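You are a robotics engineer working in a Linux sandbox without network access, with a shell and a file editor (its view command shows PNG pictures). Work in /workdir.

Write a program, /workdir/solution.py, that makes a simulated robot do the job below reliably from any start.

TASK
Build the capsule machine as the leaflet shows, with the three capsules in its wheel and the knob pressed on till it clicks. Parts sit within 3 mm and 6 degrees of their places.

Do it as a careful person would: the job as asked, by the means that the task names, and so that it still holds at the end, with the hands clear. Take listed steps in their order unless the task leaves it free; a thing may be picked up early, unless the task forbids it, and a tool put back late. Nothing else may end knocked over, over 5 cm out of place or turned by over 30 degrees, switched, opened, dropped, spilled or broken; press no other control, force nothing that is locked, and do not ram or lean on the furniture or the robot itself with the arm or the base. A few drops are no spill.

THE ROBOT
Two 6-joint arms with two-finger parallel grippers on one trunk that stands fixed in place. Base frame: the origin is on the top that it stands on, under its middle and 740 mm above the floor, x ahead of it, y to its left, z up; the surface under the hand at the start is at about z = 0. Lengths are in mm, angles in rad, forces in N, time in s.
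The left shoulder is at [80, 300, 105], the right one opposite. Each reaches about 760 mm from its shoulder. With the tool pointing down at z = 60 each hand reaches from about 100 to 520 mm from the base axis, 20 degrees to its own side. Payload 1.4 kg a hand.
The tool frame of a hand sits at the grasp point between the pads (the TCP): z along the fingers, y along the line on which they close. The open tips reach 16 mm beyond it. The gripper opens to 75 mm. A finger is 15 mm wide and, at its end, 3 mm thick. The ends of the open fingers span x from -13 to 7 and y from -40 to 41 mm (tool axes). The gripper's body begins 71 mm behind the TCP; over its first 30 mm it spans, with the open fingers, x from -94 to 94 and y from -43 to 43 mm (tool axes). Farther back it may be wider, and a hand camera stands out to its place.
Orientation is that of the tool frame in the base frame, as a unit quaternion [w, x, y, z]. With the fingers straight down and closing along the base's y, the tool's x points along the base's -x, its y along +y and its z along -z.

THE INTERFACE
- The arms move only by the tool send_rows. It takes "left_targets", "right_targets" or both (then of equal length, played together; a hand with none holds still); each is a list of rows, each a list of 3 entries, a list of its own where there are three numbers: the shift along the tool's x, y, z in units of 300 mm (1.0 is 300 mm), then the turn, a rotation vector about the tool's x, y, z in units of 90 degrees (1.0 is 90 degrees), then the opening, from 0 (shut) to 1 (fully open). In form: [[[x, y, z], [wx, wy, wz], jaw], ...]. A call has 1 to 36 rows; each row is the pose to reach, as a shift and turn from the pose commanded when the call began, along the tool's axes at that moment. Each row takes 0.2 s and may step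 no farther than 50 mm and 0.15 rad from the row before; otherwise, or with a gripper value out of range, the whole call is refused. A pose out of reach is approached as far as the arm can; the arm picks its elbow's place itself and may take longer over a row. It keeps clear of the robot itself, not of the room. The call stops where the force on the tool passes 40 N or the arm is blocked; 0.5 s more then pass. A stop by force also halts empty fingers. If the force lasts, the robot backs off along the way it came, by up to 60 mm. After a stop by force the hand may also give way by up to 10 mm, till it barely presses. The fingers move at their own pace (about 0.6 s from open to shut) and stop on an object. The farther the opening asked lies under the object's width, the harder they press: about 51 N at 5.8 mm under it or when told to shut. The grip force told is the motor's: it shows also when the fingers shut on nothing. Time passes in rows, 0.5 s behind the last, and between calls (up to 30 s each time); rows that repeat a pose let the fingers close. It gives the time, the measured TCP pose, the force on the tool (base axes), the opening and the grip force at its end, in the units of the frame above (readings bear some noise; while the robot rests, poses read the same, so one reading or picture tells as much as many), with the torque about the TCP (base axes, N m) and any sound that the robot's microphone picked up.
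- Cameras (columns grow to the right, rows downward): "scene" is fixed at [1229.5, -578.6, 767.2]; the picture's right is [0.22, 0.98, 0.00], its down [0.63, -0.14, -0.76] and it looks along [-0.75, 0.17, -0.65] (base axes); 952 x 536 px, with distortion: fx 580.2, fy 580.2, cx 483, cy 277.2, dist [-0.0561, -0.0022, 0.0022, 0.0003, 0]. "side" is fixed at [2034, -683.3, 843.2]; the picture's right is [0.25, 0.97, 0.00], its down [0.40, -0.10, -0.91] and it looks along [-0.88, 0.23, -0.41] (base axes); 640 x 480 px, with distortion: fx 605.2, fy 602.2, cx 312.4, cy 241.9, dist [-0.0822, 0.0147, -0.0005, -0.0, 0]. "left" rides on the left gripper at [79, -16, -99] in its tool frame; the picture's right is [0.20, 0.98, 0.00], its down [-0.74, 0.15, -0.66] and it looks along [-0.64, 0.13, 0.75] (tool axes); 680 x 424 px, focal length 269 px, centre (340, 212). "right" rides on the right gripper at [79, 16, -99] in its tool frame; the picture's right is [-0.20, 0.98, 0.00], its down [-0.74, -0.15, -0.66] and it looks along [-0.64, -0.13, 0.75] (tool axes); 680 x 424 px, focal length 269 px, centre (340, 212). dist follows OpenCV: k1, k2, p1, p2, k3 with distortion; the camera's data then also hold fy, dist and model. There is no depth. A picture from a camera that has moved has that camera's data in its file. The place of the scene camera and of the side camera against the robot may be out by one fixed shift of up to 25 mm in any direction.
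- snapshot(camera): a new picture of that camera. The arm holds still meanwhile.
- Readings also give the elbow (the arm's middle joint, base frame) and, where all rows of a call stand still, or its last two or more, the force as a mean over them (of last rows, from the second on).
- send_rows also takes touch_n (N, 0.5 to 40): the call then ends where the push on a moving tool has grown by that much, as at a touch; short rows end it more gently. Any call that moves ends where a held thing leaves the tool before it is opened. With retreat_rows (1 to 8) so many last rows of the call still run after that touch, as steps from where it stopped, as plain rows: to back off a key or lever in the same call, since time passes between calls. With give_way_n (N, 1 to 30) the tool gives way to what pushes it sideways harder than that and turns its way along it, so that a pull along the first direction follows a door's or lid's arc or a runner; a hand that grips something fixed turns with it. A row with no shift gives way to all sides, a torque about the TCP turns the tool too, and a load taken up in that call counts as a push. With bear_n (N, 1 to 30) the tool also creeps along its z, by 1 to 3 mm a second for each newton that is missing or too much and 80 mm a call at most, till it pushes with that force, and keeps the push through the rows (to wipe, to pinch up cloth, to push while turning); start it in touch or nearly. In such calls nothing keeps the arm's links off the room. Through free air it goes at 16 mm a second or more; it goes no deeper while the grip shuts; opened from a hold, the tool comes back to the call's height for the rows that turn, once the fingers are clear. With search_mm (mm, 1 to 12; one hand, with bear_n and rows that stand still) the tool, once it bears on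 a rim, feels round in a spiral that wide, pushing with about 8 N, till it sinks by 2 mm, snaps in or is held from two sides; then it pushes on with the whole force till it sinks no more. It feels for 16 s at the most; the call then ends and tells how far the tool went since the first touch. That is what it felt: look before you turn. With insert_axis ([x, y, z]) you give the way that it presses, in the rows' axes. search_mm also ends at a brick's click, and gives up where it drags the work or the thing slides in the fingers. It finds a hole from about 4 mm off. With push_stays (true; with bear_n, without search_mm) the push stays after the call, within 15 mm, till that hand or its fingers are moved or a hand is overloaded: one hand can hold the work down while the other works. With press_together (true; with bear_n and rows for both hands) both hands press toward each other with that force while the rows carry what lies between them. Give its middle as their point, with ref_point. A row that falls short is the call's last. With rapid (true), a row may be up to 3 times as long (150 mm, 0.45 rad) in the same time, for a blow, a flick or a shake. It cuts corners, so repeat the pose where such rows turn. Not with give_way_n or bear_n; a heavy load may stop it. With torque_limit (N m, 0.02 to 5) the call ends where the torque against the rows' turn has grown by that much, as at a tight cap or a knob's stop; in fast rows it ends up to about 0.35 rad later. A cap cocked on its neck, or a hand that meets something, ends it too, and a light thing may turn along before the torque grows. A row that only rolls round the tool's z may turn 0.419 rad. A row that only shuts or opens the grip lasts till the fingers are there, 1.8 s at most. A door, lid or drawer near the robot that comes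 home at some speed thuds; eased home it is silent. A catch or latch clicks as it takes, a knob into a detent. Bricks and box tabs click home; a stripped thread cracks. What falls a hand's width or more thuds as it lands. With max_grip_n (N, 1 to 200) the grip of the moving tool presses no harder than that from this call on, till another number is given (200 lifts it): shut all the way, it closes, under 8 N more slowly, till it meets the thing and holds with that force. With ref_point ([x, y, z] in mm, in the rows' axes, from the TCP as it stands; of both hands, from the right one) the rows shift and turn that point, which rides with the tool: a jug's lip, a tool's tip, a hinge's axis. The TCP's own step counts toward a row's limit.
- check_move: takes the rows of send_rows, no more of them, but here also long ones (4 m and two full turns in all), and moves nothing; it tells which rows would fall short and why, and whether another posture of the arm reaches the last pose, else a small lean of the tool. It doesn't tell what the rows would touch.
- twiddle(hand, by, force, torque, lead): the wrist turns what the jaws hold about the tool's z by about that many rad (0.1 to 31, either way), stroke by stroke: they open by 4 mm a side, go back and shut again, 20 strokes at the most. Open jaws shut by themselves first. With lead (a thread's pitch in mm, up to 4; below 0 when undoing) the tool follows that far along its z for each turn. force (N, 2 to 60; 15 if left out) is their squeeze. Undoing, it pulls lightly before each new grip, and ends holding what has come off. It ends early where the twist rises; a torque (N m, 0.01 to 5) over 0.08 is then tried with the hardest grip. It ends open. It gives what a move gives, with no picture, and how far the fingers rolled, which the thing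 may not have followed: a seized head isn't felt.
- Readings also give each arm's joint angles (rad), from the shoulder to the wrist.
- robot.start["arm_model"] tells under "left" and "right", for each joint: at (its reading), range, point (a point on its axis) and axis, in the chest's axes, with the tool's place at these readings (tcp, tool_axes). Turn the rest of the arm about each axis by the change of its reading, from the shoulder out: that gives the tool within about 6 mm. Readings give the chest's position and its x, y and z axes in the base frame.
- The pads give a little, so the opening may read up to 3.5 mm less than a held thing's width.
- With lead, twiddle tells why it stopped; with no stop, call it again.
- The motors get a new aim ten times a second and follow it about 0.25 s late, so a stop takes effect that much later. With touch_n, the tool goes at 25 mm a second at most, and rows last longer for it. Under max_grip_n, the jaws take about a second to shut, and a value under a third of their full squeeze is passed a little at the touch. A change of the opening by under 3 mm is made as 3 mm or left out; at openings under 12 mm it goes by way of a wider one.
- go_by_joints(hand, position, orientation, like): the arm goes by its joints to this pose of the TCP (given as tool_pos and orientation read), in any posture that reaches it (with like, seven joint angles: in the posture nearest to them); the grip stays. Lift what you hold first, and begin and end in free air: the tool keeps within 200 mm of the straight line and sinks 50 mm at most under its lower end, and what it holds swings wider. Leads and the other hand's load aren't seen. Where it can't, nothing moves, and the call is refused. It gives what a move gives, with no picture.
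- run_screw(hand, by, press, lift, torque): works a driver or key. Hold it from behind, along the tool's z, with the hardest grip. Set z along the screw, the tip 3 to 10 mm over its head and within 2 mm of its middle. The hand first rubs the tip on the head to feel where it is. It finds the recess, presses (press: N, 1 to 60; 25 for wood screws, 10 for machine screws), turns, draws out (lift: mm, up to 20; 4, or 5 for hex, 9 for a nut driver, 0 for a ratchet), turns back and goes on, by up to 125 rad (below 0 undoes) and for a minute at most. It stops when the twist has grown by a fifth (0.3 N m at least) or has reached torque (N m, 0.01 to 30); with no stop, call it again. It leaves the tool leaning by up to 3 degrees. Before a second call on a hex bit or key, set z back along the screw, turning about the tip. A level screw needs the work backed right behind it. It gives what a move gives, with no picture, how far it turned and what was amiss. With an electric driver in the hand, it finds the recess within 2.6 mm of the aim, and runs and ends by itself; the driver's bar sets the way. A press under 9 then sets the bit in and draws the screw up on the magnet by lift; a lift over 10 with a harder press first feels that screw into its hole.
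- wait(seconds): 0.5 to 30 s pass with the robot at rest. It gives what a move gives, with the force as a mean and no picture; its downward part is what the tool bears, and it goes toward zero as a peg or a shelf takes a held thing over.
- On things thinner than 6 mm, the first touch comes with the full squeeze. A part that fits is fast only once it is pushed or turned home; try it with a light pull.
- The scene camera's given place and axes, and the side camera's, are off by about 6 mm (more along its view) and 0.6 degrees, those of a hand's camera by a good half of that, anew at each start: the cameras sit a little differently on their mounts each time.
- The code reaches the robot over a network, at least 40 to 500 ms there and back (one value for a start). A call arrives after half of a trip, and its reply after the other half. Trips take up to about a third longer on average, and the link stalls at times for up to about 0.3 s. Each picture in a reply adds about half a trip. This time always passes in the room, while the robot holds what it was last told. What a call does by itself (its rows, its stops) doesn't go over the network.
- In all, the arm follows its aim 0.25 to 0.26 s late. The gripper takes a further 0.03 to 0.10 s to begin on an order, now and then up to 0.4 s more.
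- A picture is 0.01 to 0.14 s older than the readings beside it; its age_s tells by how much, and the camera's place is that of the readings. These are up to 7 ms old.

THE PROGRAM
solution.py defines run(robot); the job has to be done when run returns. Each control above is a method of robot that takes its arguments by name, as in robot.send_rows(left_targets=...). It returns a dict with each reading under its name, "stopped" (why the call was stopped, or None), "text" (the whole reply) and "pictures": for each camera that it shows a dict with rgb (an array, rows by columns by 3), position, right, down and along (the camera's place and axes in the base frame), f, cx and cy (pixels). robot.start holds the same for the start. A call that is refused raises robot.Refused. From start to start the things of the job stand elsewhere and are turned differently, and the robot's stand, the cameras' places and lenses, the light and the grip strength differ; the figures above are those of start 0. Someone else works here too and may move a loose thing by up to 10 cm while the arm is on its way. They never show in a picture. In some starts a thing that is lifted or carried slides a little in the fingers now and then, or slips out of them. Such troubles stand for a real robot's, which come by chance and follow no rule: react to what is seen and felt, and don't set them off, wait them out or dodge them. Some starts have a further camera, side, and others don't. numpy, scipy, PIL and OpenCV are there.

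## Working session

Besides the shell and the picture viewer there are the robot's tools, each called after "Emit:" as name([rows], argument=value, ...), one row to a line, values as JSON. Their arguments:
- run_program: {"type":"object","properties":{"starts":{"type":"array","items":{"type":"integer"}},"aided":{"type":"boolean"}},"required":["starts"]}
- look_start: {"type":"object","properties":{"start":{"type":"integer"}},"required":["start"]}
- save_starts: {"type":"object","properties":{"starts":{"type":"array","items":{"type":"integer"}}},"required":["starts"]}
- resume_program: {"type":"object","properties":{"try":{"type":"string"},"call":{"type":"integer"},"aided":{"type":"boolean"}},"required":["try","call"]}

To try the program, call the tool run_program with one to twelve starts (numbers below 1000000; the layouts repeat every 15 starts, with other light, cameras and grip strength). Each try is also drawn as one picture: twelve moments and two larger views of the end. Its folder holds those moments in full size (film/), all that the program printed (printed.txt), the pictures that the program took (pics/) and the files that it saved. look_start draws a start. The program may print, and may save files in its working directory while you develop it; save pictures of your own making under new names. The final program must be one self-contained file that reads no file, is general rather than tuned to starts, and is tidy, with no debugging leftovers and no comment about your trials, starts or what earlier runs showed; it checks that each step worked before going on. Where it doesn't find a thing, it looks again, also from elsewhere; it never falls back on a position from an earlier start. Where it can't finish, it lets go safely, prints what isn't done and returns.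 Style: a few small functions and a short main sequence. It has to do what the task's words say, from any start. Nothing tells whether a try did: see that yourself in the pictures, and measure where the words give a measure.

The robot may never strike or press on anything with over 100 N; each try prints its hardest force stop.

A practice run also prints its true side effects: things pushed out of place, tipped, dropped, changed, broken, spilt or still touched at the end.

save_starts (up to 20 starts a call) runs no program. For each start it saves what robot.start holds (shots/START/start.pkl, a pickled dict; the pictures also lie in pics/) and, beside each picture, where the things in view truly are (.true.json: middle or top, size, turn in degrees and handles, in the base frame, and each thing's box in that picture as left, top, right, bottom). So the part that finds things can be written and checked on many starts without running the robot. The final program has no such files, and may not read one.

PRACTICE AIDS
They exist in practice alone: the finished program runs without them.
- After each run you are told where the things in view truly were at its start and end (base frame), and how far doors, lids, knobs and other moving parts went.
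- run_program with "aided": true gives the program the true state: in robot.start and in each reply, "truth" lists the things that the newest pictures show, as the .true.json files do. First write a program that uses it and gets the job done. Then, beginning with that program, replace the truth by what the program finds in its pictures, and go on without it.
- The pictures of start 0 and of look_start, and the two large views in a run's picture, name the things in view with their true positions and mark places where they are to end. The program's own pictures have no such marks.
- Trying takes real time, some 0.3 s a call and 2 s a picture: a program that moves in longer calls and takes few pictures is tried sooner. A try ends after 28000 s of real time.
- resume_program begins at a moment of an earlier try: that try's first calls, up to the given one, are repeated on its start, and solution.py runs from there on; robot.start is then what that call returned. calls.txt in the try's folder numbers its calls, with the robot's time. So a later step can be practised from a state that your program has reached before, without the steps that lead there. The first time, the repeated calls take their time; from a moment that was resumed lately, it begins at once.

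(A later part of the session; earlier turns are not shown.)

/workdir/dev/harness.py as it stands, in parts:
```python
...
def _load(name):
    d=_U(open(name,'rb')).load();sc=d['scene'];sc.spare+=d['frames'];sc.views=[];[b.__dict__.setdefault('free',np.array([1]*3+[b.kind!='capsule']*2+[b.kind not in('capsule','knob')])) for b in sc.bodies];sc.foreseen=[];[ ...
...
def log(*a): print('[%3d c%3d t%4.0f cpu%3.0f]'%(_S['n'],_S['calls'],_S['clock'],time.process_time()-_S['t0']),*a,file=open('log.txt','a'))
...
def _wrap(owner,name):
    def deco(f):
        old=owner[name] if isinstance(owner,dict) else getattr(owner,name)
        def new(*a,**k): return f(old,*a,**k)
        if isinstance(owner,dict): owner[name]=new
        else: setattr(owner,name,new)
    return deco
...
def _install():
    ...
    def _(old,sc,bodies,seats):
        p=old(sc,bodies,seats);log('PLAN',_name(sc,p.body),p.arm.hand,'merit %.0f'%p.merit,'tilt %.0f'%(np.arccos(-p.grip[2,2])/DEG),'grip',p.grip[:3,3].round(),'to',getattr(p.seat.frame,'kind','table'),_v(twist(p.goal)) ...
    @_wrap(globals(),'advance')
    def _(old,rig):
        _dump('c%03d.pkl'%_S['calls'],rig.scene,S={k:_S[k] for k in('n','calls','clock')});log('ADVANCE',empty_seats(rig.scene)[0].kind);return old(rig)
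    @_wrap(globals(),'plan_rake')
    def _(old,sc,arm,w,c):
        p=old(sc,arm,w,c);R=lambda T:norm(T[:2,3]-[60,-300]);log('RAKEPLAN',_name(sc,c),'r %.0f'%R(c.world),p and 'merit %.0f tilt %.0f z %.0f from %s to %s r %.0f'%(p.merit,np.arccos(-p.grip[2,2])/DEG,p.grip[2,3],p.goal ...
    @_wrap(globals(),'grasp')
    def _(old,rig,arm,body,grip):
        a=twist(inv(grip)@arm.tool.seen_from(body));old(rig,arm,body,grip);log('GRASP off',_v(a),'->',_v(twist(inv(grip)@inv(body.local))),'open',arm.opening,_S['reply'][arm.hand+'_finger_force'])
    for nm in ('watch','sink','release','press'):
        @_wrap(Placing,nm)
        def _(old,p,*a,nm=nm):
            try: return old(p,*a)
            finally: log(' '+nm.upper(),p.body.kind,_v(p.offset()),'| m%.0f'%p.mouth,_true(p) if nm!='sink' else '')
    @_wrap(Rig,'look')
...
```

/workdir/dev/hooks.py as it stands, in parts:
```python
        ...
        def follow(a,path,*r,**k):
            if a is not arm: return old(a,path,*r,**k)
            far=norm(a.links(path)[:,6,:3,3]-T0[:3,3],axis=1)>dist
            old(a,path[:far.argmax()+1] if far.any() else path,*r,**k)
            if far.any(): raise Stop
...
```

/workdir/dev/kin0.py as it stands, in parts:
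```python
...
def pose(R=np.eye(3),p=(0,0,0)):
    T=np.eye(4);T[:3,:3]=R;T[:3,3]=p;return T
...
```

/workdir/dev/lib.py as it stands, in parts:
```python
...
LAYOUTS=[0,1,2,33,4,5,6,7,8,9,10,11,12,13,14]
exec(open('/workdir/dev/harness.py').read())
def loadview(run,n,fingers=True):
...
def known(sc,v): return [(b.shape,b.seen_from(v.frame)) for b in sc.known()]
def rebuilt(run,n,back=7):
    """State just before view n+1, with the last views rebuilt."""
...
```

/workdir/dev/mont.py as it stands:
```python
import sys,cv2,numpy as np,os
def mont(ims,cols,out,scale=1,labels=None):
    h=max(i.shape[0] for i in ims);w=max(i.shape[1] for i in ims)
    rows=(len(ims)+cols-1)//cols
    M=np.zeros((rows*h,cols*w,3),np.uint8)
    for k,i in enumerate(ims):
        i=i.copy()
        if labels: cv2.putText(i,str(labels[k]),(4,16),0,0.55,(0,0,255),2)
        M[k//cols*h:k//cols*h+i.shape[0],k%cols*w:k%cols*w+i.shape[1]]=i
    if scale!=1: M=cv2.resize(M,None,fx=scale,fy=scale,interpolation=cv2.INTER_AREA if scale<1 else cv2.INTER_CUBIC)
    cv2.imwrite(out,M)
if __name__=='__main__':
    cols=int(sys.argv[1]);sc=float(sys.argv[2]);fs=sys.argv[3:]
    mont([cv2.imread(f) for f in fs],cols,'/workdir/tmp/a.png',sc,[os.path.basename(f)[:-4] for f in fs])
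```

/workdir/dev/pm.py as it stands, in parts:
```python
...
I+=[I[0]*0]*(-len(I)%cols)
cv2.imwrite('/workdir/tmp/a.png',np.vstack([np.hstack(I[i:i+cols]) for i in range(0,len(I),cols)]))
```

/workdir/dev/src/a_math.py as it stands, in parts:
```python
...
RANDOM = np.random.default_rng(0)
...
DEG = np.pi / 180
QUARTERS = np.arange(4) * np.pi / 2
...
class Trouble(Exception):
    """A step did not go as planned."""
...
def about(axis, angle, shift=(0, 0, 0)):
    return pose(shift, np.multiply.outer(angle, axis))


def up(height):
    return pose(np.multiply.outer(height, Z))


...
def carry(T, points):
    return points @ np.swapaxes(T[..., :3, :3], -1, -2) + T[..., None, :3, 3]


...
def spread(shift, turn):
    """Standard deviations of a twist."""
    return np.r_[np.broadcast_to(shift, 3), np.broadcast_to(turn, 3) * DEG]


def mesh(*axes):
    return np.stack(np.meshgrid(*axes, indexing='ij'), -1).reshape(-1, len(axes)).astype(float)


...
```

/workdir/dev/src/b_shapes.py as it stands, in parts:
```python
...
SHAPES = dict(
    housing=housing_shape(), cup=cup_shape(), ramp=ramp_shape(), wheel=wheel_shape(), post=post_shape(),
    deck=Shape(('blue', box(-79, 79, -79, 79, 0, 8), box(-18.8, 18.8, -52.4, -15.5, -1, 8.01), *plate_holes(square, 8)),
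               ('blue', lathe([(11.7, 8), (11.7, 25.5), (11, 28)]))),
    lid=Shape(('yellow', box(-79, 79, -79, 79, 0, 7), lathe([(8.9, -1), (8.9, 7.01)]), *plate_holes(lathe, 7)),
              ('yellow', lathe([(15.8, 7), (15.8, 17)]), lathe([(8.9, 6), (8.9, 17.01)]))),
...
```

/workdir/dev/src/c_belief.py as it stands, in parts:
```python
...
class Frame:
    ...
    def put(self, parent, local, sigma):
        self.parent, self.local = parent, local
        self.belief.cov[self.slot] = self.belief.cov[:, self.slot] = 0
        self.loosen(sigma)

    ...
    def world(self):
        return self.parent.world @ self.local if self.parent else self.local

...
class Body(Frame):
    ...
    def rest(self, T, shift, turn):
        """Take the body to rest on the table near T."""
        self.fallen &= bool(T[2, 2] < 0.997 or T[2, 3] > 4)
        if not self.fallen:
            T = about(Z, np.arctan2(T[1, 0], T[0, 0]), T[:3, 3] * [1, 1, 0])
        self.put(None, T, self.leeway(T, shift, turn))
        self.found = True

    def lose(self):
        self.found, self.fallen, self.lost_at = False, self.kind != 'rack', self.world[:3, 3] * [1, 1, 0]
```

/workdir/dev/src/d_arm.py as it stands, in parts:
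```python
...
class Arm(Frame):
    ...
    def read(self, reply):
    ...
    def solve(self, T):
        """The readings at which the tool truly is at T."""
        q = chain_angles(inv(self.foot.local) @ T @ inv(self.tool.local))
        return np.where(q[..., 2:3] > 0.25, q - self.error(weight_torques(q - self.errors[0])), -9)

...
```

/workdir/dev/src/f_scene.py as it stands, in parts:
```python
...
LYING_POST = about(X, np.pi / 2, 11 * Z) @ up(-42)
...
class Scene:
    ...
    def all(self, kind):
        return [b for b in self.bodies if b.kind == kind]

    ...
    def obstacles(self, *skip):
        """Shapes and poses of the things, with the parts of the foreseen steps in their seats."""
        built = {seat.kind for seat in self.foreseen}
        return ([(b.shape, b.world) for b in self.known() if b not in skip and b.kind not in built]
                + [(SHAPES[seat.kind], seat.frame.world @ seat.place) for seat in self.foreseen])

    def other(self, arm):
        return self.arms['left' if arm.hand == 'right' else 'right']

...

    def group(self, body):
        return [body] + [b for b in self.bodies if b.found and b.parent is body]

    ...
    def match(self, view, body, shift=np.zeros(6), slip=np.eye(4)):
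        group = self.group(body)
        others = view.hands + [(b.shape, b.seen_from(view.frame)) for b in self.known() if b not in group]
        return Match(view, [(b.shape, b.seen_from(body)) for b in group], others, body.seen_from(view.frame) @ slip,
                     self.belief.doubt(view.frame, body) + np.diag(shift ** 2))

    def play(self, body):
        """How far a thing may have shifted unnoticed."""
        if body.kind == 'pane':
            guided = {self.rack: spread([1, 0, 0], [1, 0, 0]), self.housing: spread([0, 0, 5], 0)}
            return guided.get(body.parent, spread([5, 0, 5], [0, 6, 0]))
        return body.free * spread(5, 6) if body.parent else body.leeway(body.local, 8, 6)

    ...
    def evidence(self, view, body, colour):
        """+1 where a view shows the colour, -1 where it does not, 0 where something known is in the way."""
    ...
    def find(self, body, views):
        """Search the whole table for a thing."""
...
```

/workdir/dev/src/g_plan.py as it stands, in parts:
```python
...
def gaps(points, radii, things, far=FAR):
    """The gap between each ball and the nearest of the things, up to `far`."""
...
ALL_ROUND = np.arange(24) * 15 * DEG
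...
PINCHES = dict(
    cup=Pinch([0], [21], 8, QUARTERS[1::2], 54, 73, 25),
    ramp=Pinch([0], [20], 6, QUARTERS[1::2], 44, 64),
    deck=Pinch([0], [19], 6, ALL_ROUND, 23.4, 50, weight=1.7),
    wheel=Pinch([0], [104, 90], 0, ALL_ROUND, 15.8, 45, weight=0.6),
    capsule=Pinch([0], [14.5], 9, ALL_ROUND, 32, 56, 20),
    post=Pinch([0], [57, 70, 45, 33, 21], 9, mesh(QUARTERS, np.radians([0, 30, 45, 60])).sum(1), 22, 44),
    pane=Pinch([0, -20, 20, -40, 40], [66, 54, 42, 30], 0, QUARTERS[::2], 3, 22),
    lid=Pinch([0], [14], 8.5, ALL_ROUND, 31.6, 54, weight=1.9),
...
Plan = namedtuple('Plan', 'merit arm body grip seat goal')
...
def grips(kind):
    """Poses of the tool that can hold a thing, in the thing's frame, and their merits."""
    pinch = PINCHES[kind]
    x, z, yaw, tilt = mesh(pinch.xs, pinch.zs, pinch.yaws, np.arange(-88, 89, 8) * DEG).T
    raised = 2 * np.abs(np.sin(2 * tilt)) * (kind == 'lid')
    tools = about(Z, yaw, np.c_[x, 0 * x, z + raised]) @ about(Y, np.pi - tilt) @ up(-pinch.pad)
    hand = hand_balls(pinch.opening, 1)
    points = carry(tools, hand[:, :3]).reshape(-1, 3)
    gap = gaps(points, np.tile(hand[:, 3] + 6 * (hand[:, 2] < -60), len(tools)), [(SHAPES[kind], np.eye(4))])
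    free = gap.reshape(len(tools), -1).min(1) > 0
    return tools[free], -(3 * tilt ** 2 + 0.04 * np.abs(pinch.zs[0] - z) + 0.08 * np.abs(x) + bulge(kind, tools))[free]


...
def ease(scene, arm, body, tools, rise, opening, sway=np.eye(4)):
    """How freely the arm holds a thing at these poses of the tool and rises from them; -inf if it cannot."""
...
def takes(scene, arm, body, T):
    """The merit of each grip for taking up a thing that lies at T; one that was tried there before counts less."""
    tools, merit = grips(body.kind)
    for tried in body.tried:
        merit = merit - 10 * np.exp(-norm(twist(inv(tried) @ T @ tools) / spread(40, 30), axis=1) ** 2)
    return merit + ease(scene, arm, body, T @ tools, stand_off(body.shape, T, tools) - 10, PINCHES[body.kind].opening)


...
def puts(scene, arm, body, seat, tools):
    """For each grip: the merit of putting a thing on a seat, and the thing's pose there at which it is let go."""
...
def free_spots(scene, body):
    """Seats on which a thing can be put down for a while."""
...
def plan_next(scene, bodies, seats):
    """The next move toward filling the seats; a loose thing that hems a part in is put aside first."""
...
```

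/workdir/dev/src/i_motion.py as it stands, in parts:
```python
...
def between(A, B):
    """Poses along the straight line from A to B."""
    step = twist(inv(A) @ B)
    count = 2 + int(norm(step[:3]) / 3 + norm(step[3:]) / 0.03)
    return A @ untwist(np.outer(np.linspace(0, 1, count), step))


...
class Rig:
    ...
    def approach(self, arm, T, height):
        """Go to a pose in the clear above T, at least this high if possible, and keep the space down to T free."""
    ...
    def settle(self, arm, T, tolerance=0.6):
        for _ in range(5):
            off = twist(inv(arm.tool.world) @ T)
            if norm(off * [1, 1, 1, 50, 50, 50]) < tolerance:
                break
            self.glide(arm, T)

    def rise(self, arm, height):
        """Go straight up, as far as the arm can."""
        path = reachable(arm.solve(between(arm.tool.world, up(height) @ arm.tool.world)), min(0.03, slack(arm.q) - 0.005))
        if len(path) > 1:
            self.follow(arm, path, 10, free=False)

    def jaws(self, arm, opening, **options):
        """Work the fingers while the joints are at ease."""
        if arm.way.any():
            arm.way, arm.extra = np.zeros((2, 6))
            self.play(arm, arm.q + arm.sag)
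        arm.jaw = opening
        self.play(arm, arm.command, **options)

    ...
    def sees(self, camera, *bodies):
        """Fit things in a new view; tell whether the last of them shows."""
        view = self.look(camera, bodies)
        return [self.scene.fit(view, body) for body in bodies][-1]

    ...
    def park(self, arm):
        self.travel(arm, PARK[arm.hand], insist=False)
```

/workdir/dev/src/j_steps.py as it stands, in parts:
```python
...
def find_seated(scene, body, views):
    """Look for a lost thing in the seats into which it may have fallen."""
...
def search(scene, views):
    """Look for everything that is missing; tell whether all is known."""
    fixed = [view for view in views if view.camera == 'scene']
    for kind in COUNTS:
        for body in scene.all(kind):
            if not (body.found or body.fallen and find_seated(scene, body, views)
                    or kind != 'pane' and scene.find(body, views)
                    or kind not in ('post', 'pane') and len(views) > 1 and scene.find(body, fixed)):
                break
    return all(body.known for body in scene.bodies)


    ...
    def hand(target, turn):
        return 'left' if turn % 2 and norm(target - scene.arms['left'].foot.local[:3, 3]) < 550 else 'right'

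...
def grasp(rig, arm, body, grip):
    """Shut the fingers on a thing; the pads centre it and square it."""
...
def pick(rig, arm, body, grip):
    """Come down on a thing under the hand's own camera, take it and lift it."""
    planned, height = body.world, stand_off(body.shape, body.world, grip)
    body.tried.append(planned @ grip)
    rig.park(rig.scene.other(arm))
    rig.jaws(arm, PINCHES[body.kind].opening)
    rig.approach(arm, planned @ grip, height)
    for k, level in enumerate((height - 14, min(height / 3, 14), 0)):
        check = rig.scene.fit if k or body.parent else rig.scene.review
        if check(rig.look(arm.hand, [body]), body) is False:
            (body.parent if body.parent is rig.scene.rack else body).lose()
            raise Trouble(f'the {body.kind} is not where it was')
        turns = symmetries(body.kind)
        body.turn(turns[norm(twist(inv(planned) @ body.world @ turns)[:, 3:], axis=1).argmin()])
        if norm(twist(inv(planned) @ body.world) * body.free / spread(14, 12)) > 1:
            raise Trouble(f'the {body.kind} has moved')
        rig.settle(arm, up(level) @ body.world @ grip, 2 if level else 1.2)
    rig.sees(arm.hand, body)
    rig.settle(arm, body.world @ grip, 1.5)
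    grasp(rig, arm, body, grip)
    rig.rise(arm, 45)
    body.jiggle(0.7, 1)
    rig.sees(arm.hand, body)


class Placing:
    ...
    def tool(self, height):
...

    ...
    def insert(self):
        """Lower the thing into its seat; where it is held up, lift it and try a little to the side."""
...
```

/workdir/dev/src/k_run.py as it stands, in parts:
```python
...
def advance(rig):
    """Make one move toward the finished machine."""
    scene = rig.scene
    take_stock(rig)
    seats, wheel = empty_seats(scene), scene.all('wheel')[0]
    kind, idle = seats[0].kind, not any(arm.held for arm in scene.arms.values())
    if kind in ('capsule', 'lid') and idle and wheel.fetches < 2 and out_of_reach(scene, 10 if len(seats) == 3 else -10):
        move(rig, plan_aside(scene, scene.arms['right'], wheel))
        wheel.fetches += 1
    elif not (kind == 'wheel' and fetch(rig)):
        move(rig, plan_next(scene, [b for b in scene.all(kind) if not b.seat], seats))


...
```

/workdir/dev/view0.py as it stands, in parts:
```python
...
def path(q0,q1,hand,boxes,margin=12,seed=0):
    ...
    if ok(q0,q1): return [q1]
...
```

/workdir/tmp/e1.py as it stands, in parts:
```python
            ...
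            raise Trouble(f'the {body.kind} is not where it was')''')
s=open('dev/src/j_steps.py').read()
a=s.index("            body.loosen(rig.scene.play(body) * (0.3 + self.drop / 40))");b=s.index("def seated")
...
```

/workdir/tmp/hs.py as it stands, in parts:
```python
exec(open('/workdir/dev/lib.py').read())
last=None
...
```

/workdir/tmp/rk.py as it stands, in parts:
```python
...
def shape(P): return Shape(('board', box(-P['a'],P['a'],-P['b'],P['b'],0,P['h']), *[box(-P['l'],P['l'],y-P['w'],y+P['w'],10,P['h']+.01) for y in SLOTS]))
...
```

```bash
cd /workdir && cp -r dev/src dev/src_040 && python - <<'E'
import sys
sys.path.insert(0,'dev'); from ed import sub
sub('f',"LYING_POST = about(X, np.pi / 2, 11 * Z) @ up(-42)","LYING = dict(post=about(X, np.pi / 2, 11 * Z) @ up(-42), pane=about(X, np.pi / 2, 24 * Z) @ up(-41.5))")
sub('f',"        if stance is LYING_POST:","        if stance[2, 2] < 0.5:")
sub('f',"        stances = [np.eye(4)] + [LYING_POST] * (body.fallen and body.kind == 'post')","        stances = [np.eye(4)] * (body.kind != 'pane') + ([LYING[body.kind]] if body.fallen and body.kind in LYING else [])")
sub('g',"about(Z, QUARTERS) @ LYING_POST if","about(Z, QUARTERS) @ LYING['post'] if")
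E
grep -n LYING_POST dev/src/*; cat > tmp/t.py <<'E'
exec(open('/workdir/dev/lib.py').read())
I=[]
for run,n,b in (('042_start222',234,4),('045_start222',264,4),('036_start208',301,4),('043_start222',251,4),('044_start222',264,4)):
    sc=rebuilt(run,n,b);p=[b for b in sc.all('pane') if not b.found][0]
    for b in sc.bodies: b.shape=SHAPES[b.kind]
    for k in range(3):
        t=time.time();p.fallen=True;r=sc.find(p,sc.views)
        print(run,r,carry(p.world,41.5*Z).round(),(np.arctan2(p.world[1,0],p.world[0,0])/DEG%180).round(),(np.arccos(abs(p.world[2,1]))/DEG).round(),[('%.2f'%m.quality,m.count) for m in (sc.match(v,p) for v in sc.views)],'%.1f'%(time.time()-t))
    p.found=False
    for v in sc.views[1:]: I.append(cv2.resize(np.hstack([v.rgb[:300,140:540,::-1],np.repeat((127*(1+sc.evidence(v,p,'glass')))[:300,140:540,None],3,2).astype(np.uint8)]),None,fx=.6,fy=.6))
cv2.imwrite('/workdir/tmp/a.png',np.vstack([np.hstack(I[i:i+3]) for i in range(0,9,3)]))
E
python tmp/t.py
```

```text
042_start222 True [[ 215. -140.   34.]] 135.0 13.0 [('0.43', 75), ('0.44', 165), ('0.45', 159), ('0.63', 193)] 2.1
042_start222 True [[ 209. -132.   25.]] 144.0 9.0 [('0.46', 21), ('0.66', 53), ('0.58', 52), ('0.50', 136)] 1.6
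042_start222 False [[ 225. -128.   24.]] 29.0 0.0 [('0.44', 67), ('0.32', 124), ('0.31', 136), ('0.05', 105)] 2.4
045_start222 True [[ 220. -147.   25.]] 147.0 1.0 [('0.81', 61), ('0.82', 156), ('0.84', 190), ('0.84', 189)] 2.3
045_start222 True [[ 219. -147.   25.]] 147.0 1.0 [('0.81', 57), ('0.84', 153), ('0.85', 155), ('0.84', 183)] 1.5
045_start222 True [[ 219. -147.   25.]] 147.0 1.0 [('0.81', 56), ('0.83', 153), ('0.85', 155), ('0.84', 183)] 1.5
036_start208 True [[ 232. -133.   24.]] 143.0 0.0 [('0.81', 23), ('0.86', 136), ('0.84', 128), ('0.84', 164)] 1.4
036_start208 True [[ 232. -133.   24.]] 143.0 1.0 [('0.77', 24), ('0.86', 118), ('0.84', 122), ('0.85', 164)] 1.4
036_start208 True [[ 233. -133.   24.]] 143.0 0.0 [('0.77', 24), ('0.86', 114), ('0.84', 122), ('0.85', 164)] 1.4
043_start222 False [[ 212. -129.   24.]] 78.0 0.0 [('0.43', 47), ('0.27', 166), ('0.42', 180), ('0.09', 142)] 2.3
043_start222 False [[ 198. -206.   24.]] 97.0 0.0 [('0.44', 37), ('0.14', 148), ('0.13', 117), ('0.09', 182)] 2.2
043_start222 True [[ 230. -136.   25.]] 134.0 3.0 [('0.42', 54), ('0.61', 112), ('0.40', 111), ('0.68', 170)] 2.0
044_start222 True [[ 247. -107.   16.]] 135.0 10.0 [('0.29', 55), ('0.55', 104), ('0.46', 120), ('0.84', 121)] 1.6
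044_start222 True [[ 248. -107.   15.]] 135.0 9.0 [('0.35', 63), ('0.89', 49), ('0.48', 113), ('0.84', 121)] 1.6
044_start222 True [[ 248. -106.   15.]] 135.0 10.0 [('0.27', 55), ('0.89', 55), ('0.47', 119), ('0.84', 120)] 1.6
```

View /workdir/tmp/a.png

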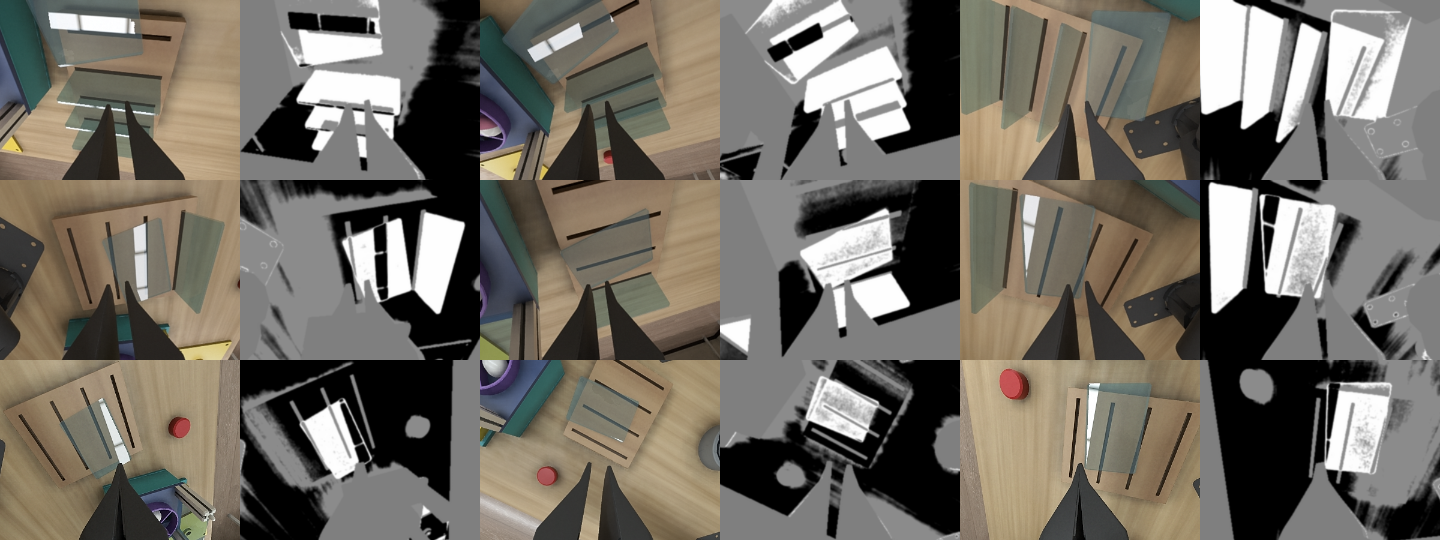

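```bash
cd /workdir && python - <<'E'
import sys
sys.path.insert(0,'dev'); from ed import sub
sub('f','''    def group(self, body):''','''    def can_wait(self, body):
        """A fallen pane is left till the others are in, since it may lean on them."""
        return body.kind == 'pane' and any(pane.found and pane.parent and not pane.seat for pane in self.all('pane'))

    def group(self, body):''')
sub('f',"            guided = {self.rack: spread([1, 0, 0], [1, 0, 0]),","            lean = 6 if any(pane.fallen for pane in self.all('pane')) else 1\n            guided = {self.rack: spread([1, 0, 0], [lean, 0, 0]),")
sub('g',"[66, 54, 42, 30]","[66, 54, 42, 30, 77]")
sub('g','''    tools = about(Z, yaw, np.c_[x, 0 * x, z + raised]) @ about(Y, np.pi - tilt) @ up(-pinch.pad)''','''    pad = pinch.pad + 14 * (kind == 'pane') * (z > 70)
    tools = about(Z, yaw, np.c_[x, 0 * x, z + raised]) @ about(Y, np.pi - tilt) @ up(-pad)''')
sub('g','''    """The merit of each grip for taking up a thing that lies at T; one that was tried there before counts less."""
    tools, merit = grips(body.kind)
''','''    """The merit of each grip for taking up a thing that lies at T. One that was tried there before counts less;
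    a pane is taken by its very edge if another one may have fallen against it."""
    tools, merit = grips(body.kind)
    if body.kind == 'pane':
        merit = merit - 35 * ((tools[:, 2, 3] > 70) == all(pane.found for pane in scene.all('pane')))
''')
open('dev/src/g_plan.py','a').write('''

FLIPS = up(41.5) @ pose(turn=np.pi * np.eye(4)[:, 1:]) @ up(-41.5)
CORNER_GRIPS = np.array([pose((50, 0, 73)) @ about(Y, np.pi + tilt * DEG) @ about(Z, roll)
                         for tilt in (0, 20, 40, 55) for roll in QUARTERS[::2]])


def scoop_poses(level):
    """The way to a level grip on a flat pane: pitched clear of the table, with one finger under the pane."""
    pitch = about(X, 28 * DEG * np.sign(level[..., 2, 1]))
    return np.array([up(3) @ level @ up(-back) @ pitch for back in (40, 20, 0)])


def plan_scoop(scene, arm, pane):
    """A grip on a corner of a pane that lies on the rack, and the pose to which the pane must first be slid."""
    edge = mesh(np.linspace(-57, 57, 5), np.linspace(-74, 74, 7), [24])
    edge = carry(scene.rack.world, edge[(np.abs(edge[:, :2]) > [56, 73]).any(1)])
    slides = about(Z, np.radians([0, 25, -25]), edge[:, None]).reshape(-1, 4, 4) @ pose(-carry(pane.world, 41.5 * Z))
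    places = np.concatenate([up([0]), slides]) @ pane.world
    skins = carry(places, pane.shape.skin)
    way = norm(skins - skins[0], axis=2).max(1)
    clear = gaps(skins.reshape(-1, 3), 0, scene.obstacles(pane, scene.rack)).reshape(len(places), -1).min(1) > 5
    effort = np.where(way > 0, np.where(clear, 7 + 0.03 * way, np.inf), 0)
    onward = np.max([puts(scene, arm, pane, slot, CORNER_GRIPS)[0] for slot in free_spots(scene, pane)], 0)
    tools = FLIPS[:, None] @ CORNER_GRIPS
    merit = ease(scene, arm, pane, scoop_poses(places[:, None, None] @ tools), 50, 26).min(0)
    merit += 0.5 * onward - effort[:, None, None]
    best = np.unravel_index(merit.argmax(), merit.shape)
    return Plan(merit[best], arm, pane, tools[best[1:]], None, places[best[0]] if best[0] else None)


def plan_slide(scene, arm, pane, goal):
    """How the fingertips can stand on the middle of a flat pane to slide it to a goal."""
    middle = carry(pane.world, 41.5 * Z)[0]
    tools = inv(pane.world) @ about(Z, ALL_ROUND, middle + 15 * Z) @ about(Y, np.pi)
    merit = ease(scene, arm, pane, up(14) @ np.array([pane.world, goal])[:, None] @ tools, 20, 26).min(0)
    return Plan(merit.max(), arm, pane, tools[merit.argmax()], None, goal)
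''')
sub('j',"                    or kind != 'pane' and scene.find(body, views)","                    or not scene.can_wait(body) and scene.find(body, views)")
sub('j','''tell whether all is known."""''','''tell whether the work can go on."""''')
sub('j',"    return all(body.known for body in scene.bodies)","    return all(body.known or scene.can_wait(body) and len(views) > 3 for body in scene.bodies)")
sub('j',"(body.parent if body.parent is rig.scene.rack else body).lose()","(body.parent if body.parent is rig.scene.rack and not body.fallen else body).lose()")
open('dev/src/j_steps.py','a').write('''

def slide(rig, arm, pane, grip, goal):
    """Press the fingertips lightly on a flat pane and slide it over the rack."""
    rig.approach(arm, up(14) @ pane.world @ grip, 10)
    for height in (12, 6):
        rig.sees(arm.hand, rig.scene.rack, pane)
        rig.settle(arm, up(height) @ pane.world @ grip, 1.5)
    for T in (pane.world, goal):
        rig.follow(arm, arm.solve(between(arm.tool.world, T @ grip)), 5, free=False, push=3)
    rig.rise(arm, 40)


def scoop(rig, arm, pane, grip):
    """Run a finger under the overhanging corner of a pane, shut the other on it and lift it."""
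    rig.approach(arm, scoop_poses(pane.world @ grip)[0], 20)
    for k in (0, 0, 1, 2):
        if rig.sees(arm.hand, rig.scene.rack, pane) is False and k == 1:
            raise Trouble('the pane is not where it was')
        rig.settle(arm, scoop_poses(pane.world @ grip)[k], 1.5)
    rig.jaws(arm, 0, max_grip_n=PINCHES['pane'].force)
    rig.rise(arm, 80)
    upright = max(FLIPS @ grip, key=lambda T: T[2, 3])
    pane.put(arm.tool, inv(upright), spread(5, 6))
    grasp(rig, arm, pane, upright)
    pane.found = True
    rig.rise(arm, 15)
    rig.sees(arm.hand, pane)


def rescue(rig, pane):
    """Make one move toward taking up a pane that has fallen flat on the rack."""
    scene, arms = rig.scene, rig.scene.arms.values()
    plan = max((plan_scoop(scene, arm, pane) for arm in arms), key=lambda p: p.merit)
    if plan.goal is not None:
        plan = max((plan_slide(scene, arm, pane, plan.goal) for arm in arms), key=lambda p: p.merit)
    pane.lose()
    if not np.isfinite(plan.merit):
        raise Trouble('the fallen pane cannot be taken up')
    rig.park(scene.other(plan.arm))
    rig.jaws(plan.arm, 26)
    if plan.goal is None:
        scoop(rig, plan.arm, pane, plan.grip)
    else:
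        slide(rig, plan.arm, pane, plan.grip, plan.goal)
''')
sub('k','''    if kind in ('capsule', 'lid') and idle''','''    loose = [body for body in scene.all(kind) if body.known and not body.seat]
    if kind == 'pane' and not any(pane.parent for pane in loose):
        rescue(rig, loose[0])
    elif kind in ('capsule', 'lid') and idle''')
sub('k',"plan_next(scene, [b for b in scene.all(kind) if not b.seat], seats)","plan_next(scene, loose, seats)")
s=open('dev/harness.py').read()
s=s.replace("    @_wrap(globals(),'grasp')","""    for nm in ('plan_scoop','plan_slide'):
        @_wrap(globals(),nm)
        def _(old,sc,arm,pane,*a,nm=nm):
            p=old(sc,arm,pane,*a);M=lambda T:(inv(sc.rack.world)@T@up(41.5))[:3,3].round();log('PLAN',nm,arm.hand,'merit %.0f'%p.merit,'tilt %.0f'%(np.arccos(abs(p.grip[2,2]))/DEG),'from',M(pane.world),'to',p.goal is not None and M(p.goal));return p
    @_wrap(globals(),'grasp')""")
open('dev/harness.py','w').write(s)
E
cat > tmp/t.py <<'E'
exec(open('/workdir/dev/lib.py').read())
for run,n,b in (('042_start222',234,4),('045_start222',264,4),('036_start208',301,4),('043_start222',251,4),('044_start222',264,4)):
    sc=rebuilt(run,n,b);p=[b for b in sc.all('pane') if not b.found][0];o=[]
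    for k in range(3): p.found=False;o.append(find_seated(sc,p,sc.views))
    print(run,o)
for s in (213,219,221,222,223,224,226):
    c=[l for l in open(f'/workdir/runs/040_start{s}/log.txt') if 'ADVANCE pane' in l][-1];c=int(re.findall(r'c *(\d+) t',c)[0])
    sc=_load(f'/workdir/runs/040_start{s}/c{c:03d}.pkl')['scene'];p=[b for b in sc.all('pane') if not b.seat][0];o=[]
    for k in range(4):
        p.fallen=True;p.rest(sc.rack.world@about(Z,RANDOM.normal(0,.3),RANDOM.uniform(-1,1,3)*[30,70,0])@LYING['pane'],1,1);t=time.time()
        a=max((plan_scoop(sc,arm,p) for arm in sc.arms.values()),key=lambda p:p.merit)
        b=a.goal is not None and max((plan_slide(sc,arm,p,a.goal) for arm in sc.arms.values()),key=lambda p:p.merit)
        o.append('%s%.0f t%.0f %s %s'%(a.arm.hand[0],a.merit,np.arccos(abs(a.grip[2,2]))/DEG,b and (inv(sc.rack.world)@a.goal@up(41.5))[:2,3].round(),b and '%s%.0f'%(b.arm.hand[0],b.merit)))
    print(s,' | '.join(o),'%.1f'%(time.time()-t))
E
python tmp/t.py
```

```text
042_start222 [False, False, False]
045_start222 [False, False, False]
036_start208 [False, False, False]
043_start222 [False, False, False]
044_start222 [False, False, False]
213 l27 t55 [ 57. -49.] r27 | l27 t40 [57. 25.] r27 | l28 t20 False False | l28 t20 [57.  0.] r27 1.3
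219 l23 t55 [29. 74.] r27 | l17 t0 [-57. -25.] r27 | l22 t40 [-57.  74.] r27 | l23 t20 [-57.  74.] r27 1.4
221 l27 t40 [57.  0.] r27 | l26 t20 [57. -0.] r27 | l26 t55 [-29. -74.] r27 | l25 t20 [57.  0.] r27 1.0
222 l27 t40 [-57.  25.] r27 | l26 t20 [-57.  25.] r27 | l26 t20 [-57.  -0.] r27 | l27 t40 [-57.  25.] r27 1.2
223 l25 t20 [ 57. -25.] r27 | l26 t20 [57. -0.] r27 | l26 t20 [57.  0.] r27 | l27 t20 [57. -0.] r27 1.2
224 l26 t20 [57.  0.] r27 | l26 t20 [57. -0.] r27 | l26 t20 [57.  0.] r27 | l27 t40 [57.  0.] r27 1.1
226 l26 t55 [  0. -74.] r27 | l23 t20 [ 57. -74.] r27 | l26 t40 [  0. -74.] r27 | l26 t55 [-28. -74.] r27 1.2
```

```bash
cd /workdir && ls dev dev/src && cat dev/hooks.py && wc -l dev/src/* solution.py && du -sh runs && ls runs
```

```text
dev:
G.sh
K.sh
L.sh
P.sh
S.sh
T.sh
U.sh
V.sh
an1.py
an2.py
an3.py
an4.py
an5.py
ba0.py
ba1.py
ba2.py
bl.sh
blind.py
blind_hooks.py
build.sh
crops.py
dbgfind.py
e1.py
e2.py
e3.py
e4.py
ed.py
fake.py
film.py
geo.py
harness.py
hooks.py
hooks_drop.py
hooks_keep.py
hooks_pane.py
kin0.py
lg.sh
lib.py
meas.py
models.py
mont.py
near.py
p.py
pm.py
rect.py
refit.py
show.py
showlog.py
sinks.py
solution_039.py
src
src_040
sv.py
t1.py
t10.py
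t11.py
t12.py
t13.py
t14.py
t2.py
t3.py
t4.py
t5.py
t6.py
t7.py
t8.py
t9.py
top.py
tpost.py
view0.py

dev/src:
a_math.py
b_shapes.py
c_belief.py
d_arm.py
e_vision.py
f_scene.py
g_plan.py
h_design.py
i_motion.py
j_steps.py
k_run.py
import json
def drop_test(robot,state,skip,dist,views=True):
    rig=_resume(robot,state);sc=rig.scene
    for _ in range(skip): persevere(rig,advance)
    take_stock(rig);plan=plan_next(sc,[b for b in sc.all('pane') if not b.seat],empty_seats(sc));arm=plan.arm
    pick(rig,arm,plan.body,plan.grip)
    if dist:
        p=Placing(rig,arm,plan.seat,plan.goal);old=rig.follow;T0=arm.tool.world
        class Stop(Exception): pass
        def follow(a,path,*r,**k):
            if a is not arm: return old(a,path,*r,**k)
            far=norm(a.links(path)[:,6,:3,3]-T0[:3,3],axis=1)>dist
            old(a,path[:far.argmax()+1] if far.any() else path,*r,**k)
            if far.any(): raise Stop
        rig.follow=follow
        with contextlib.suppress(Stop): p.hover()
        del rig.follow
    rig.jaws(arm,12);arm.held.lose();arm.held=None;log('DROPPED',_v(twist(plan.body.seen_from(sc.rack))))
    recover(rig)
    _dump('c%03d.pkl'%_S['calls'],rig.scene,S={k:_S[k] for k in('n','calls','clock')})
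    if views:
        rig.look('scene')
        for h in range(4):
            rig.look(rig.aim(sc.arms['right'],plan.body.lost_at,280,65,h*1.57));log('TRUTH',json.dumps([t for t in _S.get('truth',[]) if 'pane' in t['name']]))
    return rig
import glob
def dev_run(robot):
    k=len(glob.glob('/workdir/runs/04[1-9]_start222/film.png'))
    skip,dist=[(0,0),(0,70),(1,50),(2,0),(2,100),(3,60)][k]
    print('case',skip,dist);drop_test(robot,'040_start222/c717',skip,dist)
    97 dev/src/a_math.py
   167 dev/src/b_shapes.py
   116 dev/src/c_belief.py
   184 dev/src/d_arm.py
   279 dev/src/e_vision.py
   300 dev/src/f_scene.py
   393 dev/src/g_plan.py
    27 dev/src/h_design.py
   178 dev/src/i_motion.py
   359 dev/src/j_steps.py
   100 dev/src/k_run.py
  2227 solution.py
  4427 total
1.6G	runs
002_start1
003_start9
004_start9
005_start9
006_start0
006_start1
006_start2
006_start4
007_start0
007_start1
007_start2
007_start4
007_start5
007_start6
007_start7
007_start8
009_start0
009_start1
009_start2
009_start33
009_start4
009_start5
009_start6
009_start7
010_start0
010_start6
010_start9
011_start0
012_start0
013_start0
014_start0
014_start6
014_start9
015_start6
016_start6
017_start6
018_start6
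019_start6
020_start6
021_start0
021_start1
021_start13
021_start14
021_start4
021_start7
022_start30
022_start31
022_start34
022_start37
022_start42
022_start43
022_start44
023_start42
025_start30
025_start31
025_start34
025_start37
025_start42
025_start43
025_start44
026_start62
026_start63
026_start65
026_start66
026_start68
026_start69
026_start70
026_start71
027_start66
030_start152
030_start153
030_start158
030_start159
030_start161
030_start162
030_start163
030_start70
031_start166
031_start169
031_start172
031_start173
031_start176
031_start179
032_start180
032_start182
032_start184
032_start185
032_start186
032_start188
032_start191
032_start194
033_start188
034_start173
034_start185
034_start188
035_start173
036_start196
036_start197
036_start200
036_start202
036_start203
036_start204
036_start205
036_start207
036_start208
037_start186
037_start196
037_start202
037_start207
038_start186
039_start210
039_start211
039_start212
039_start214
039_start215
039_start216
039_start217
039_start218
039_start219
039_start220
040_start213
040_start219
040_start221
040_start222
040_start223
040_start224
040_start226
040_start234
041_start222
042_start222
043_start222
044_start222
045_start222
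046_start222
```

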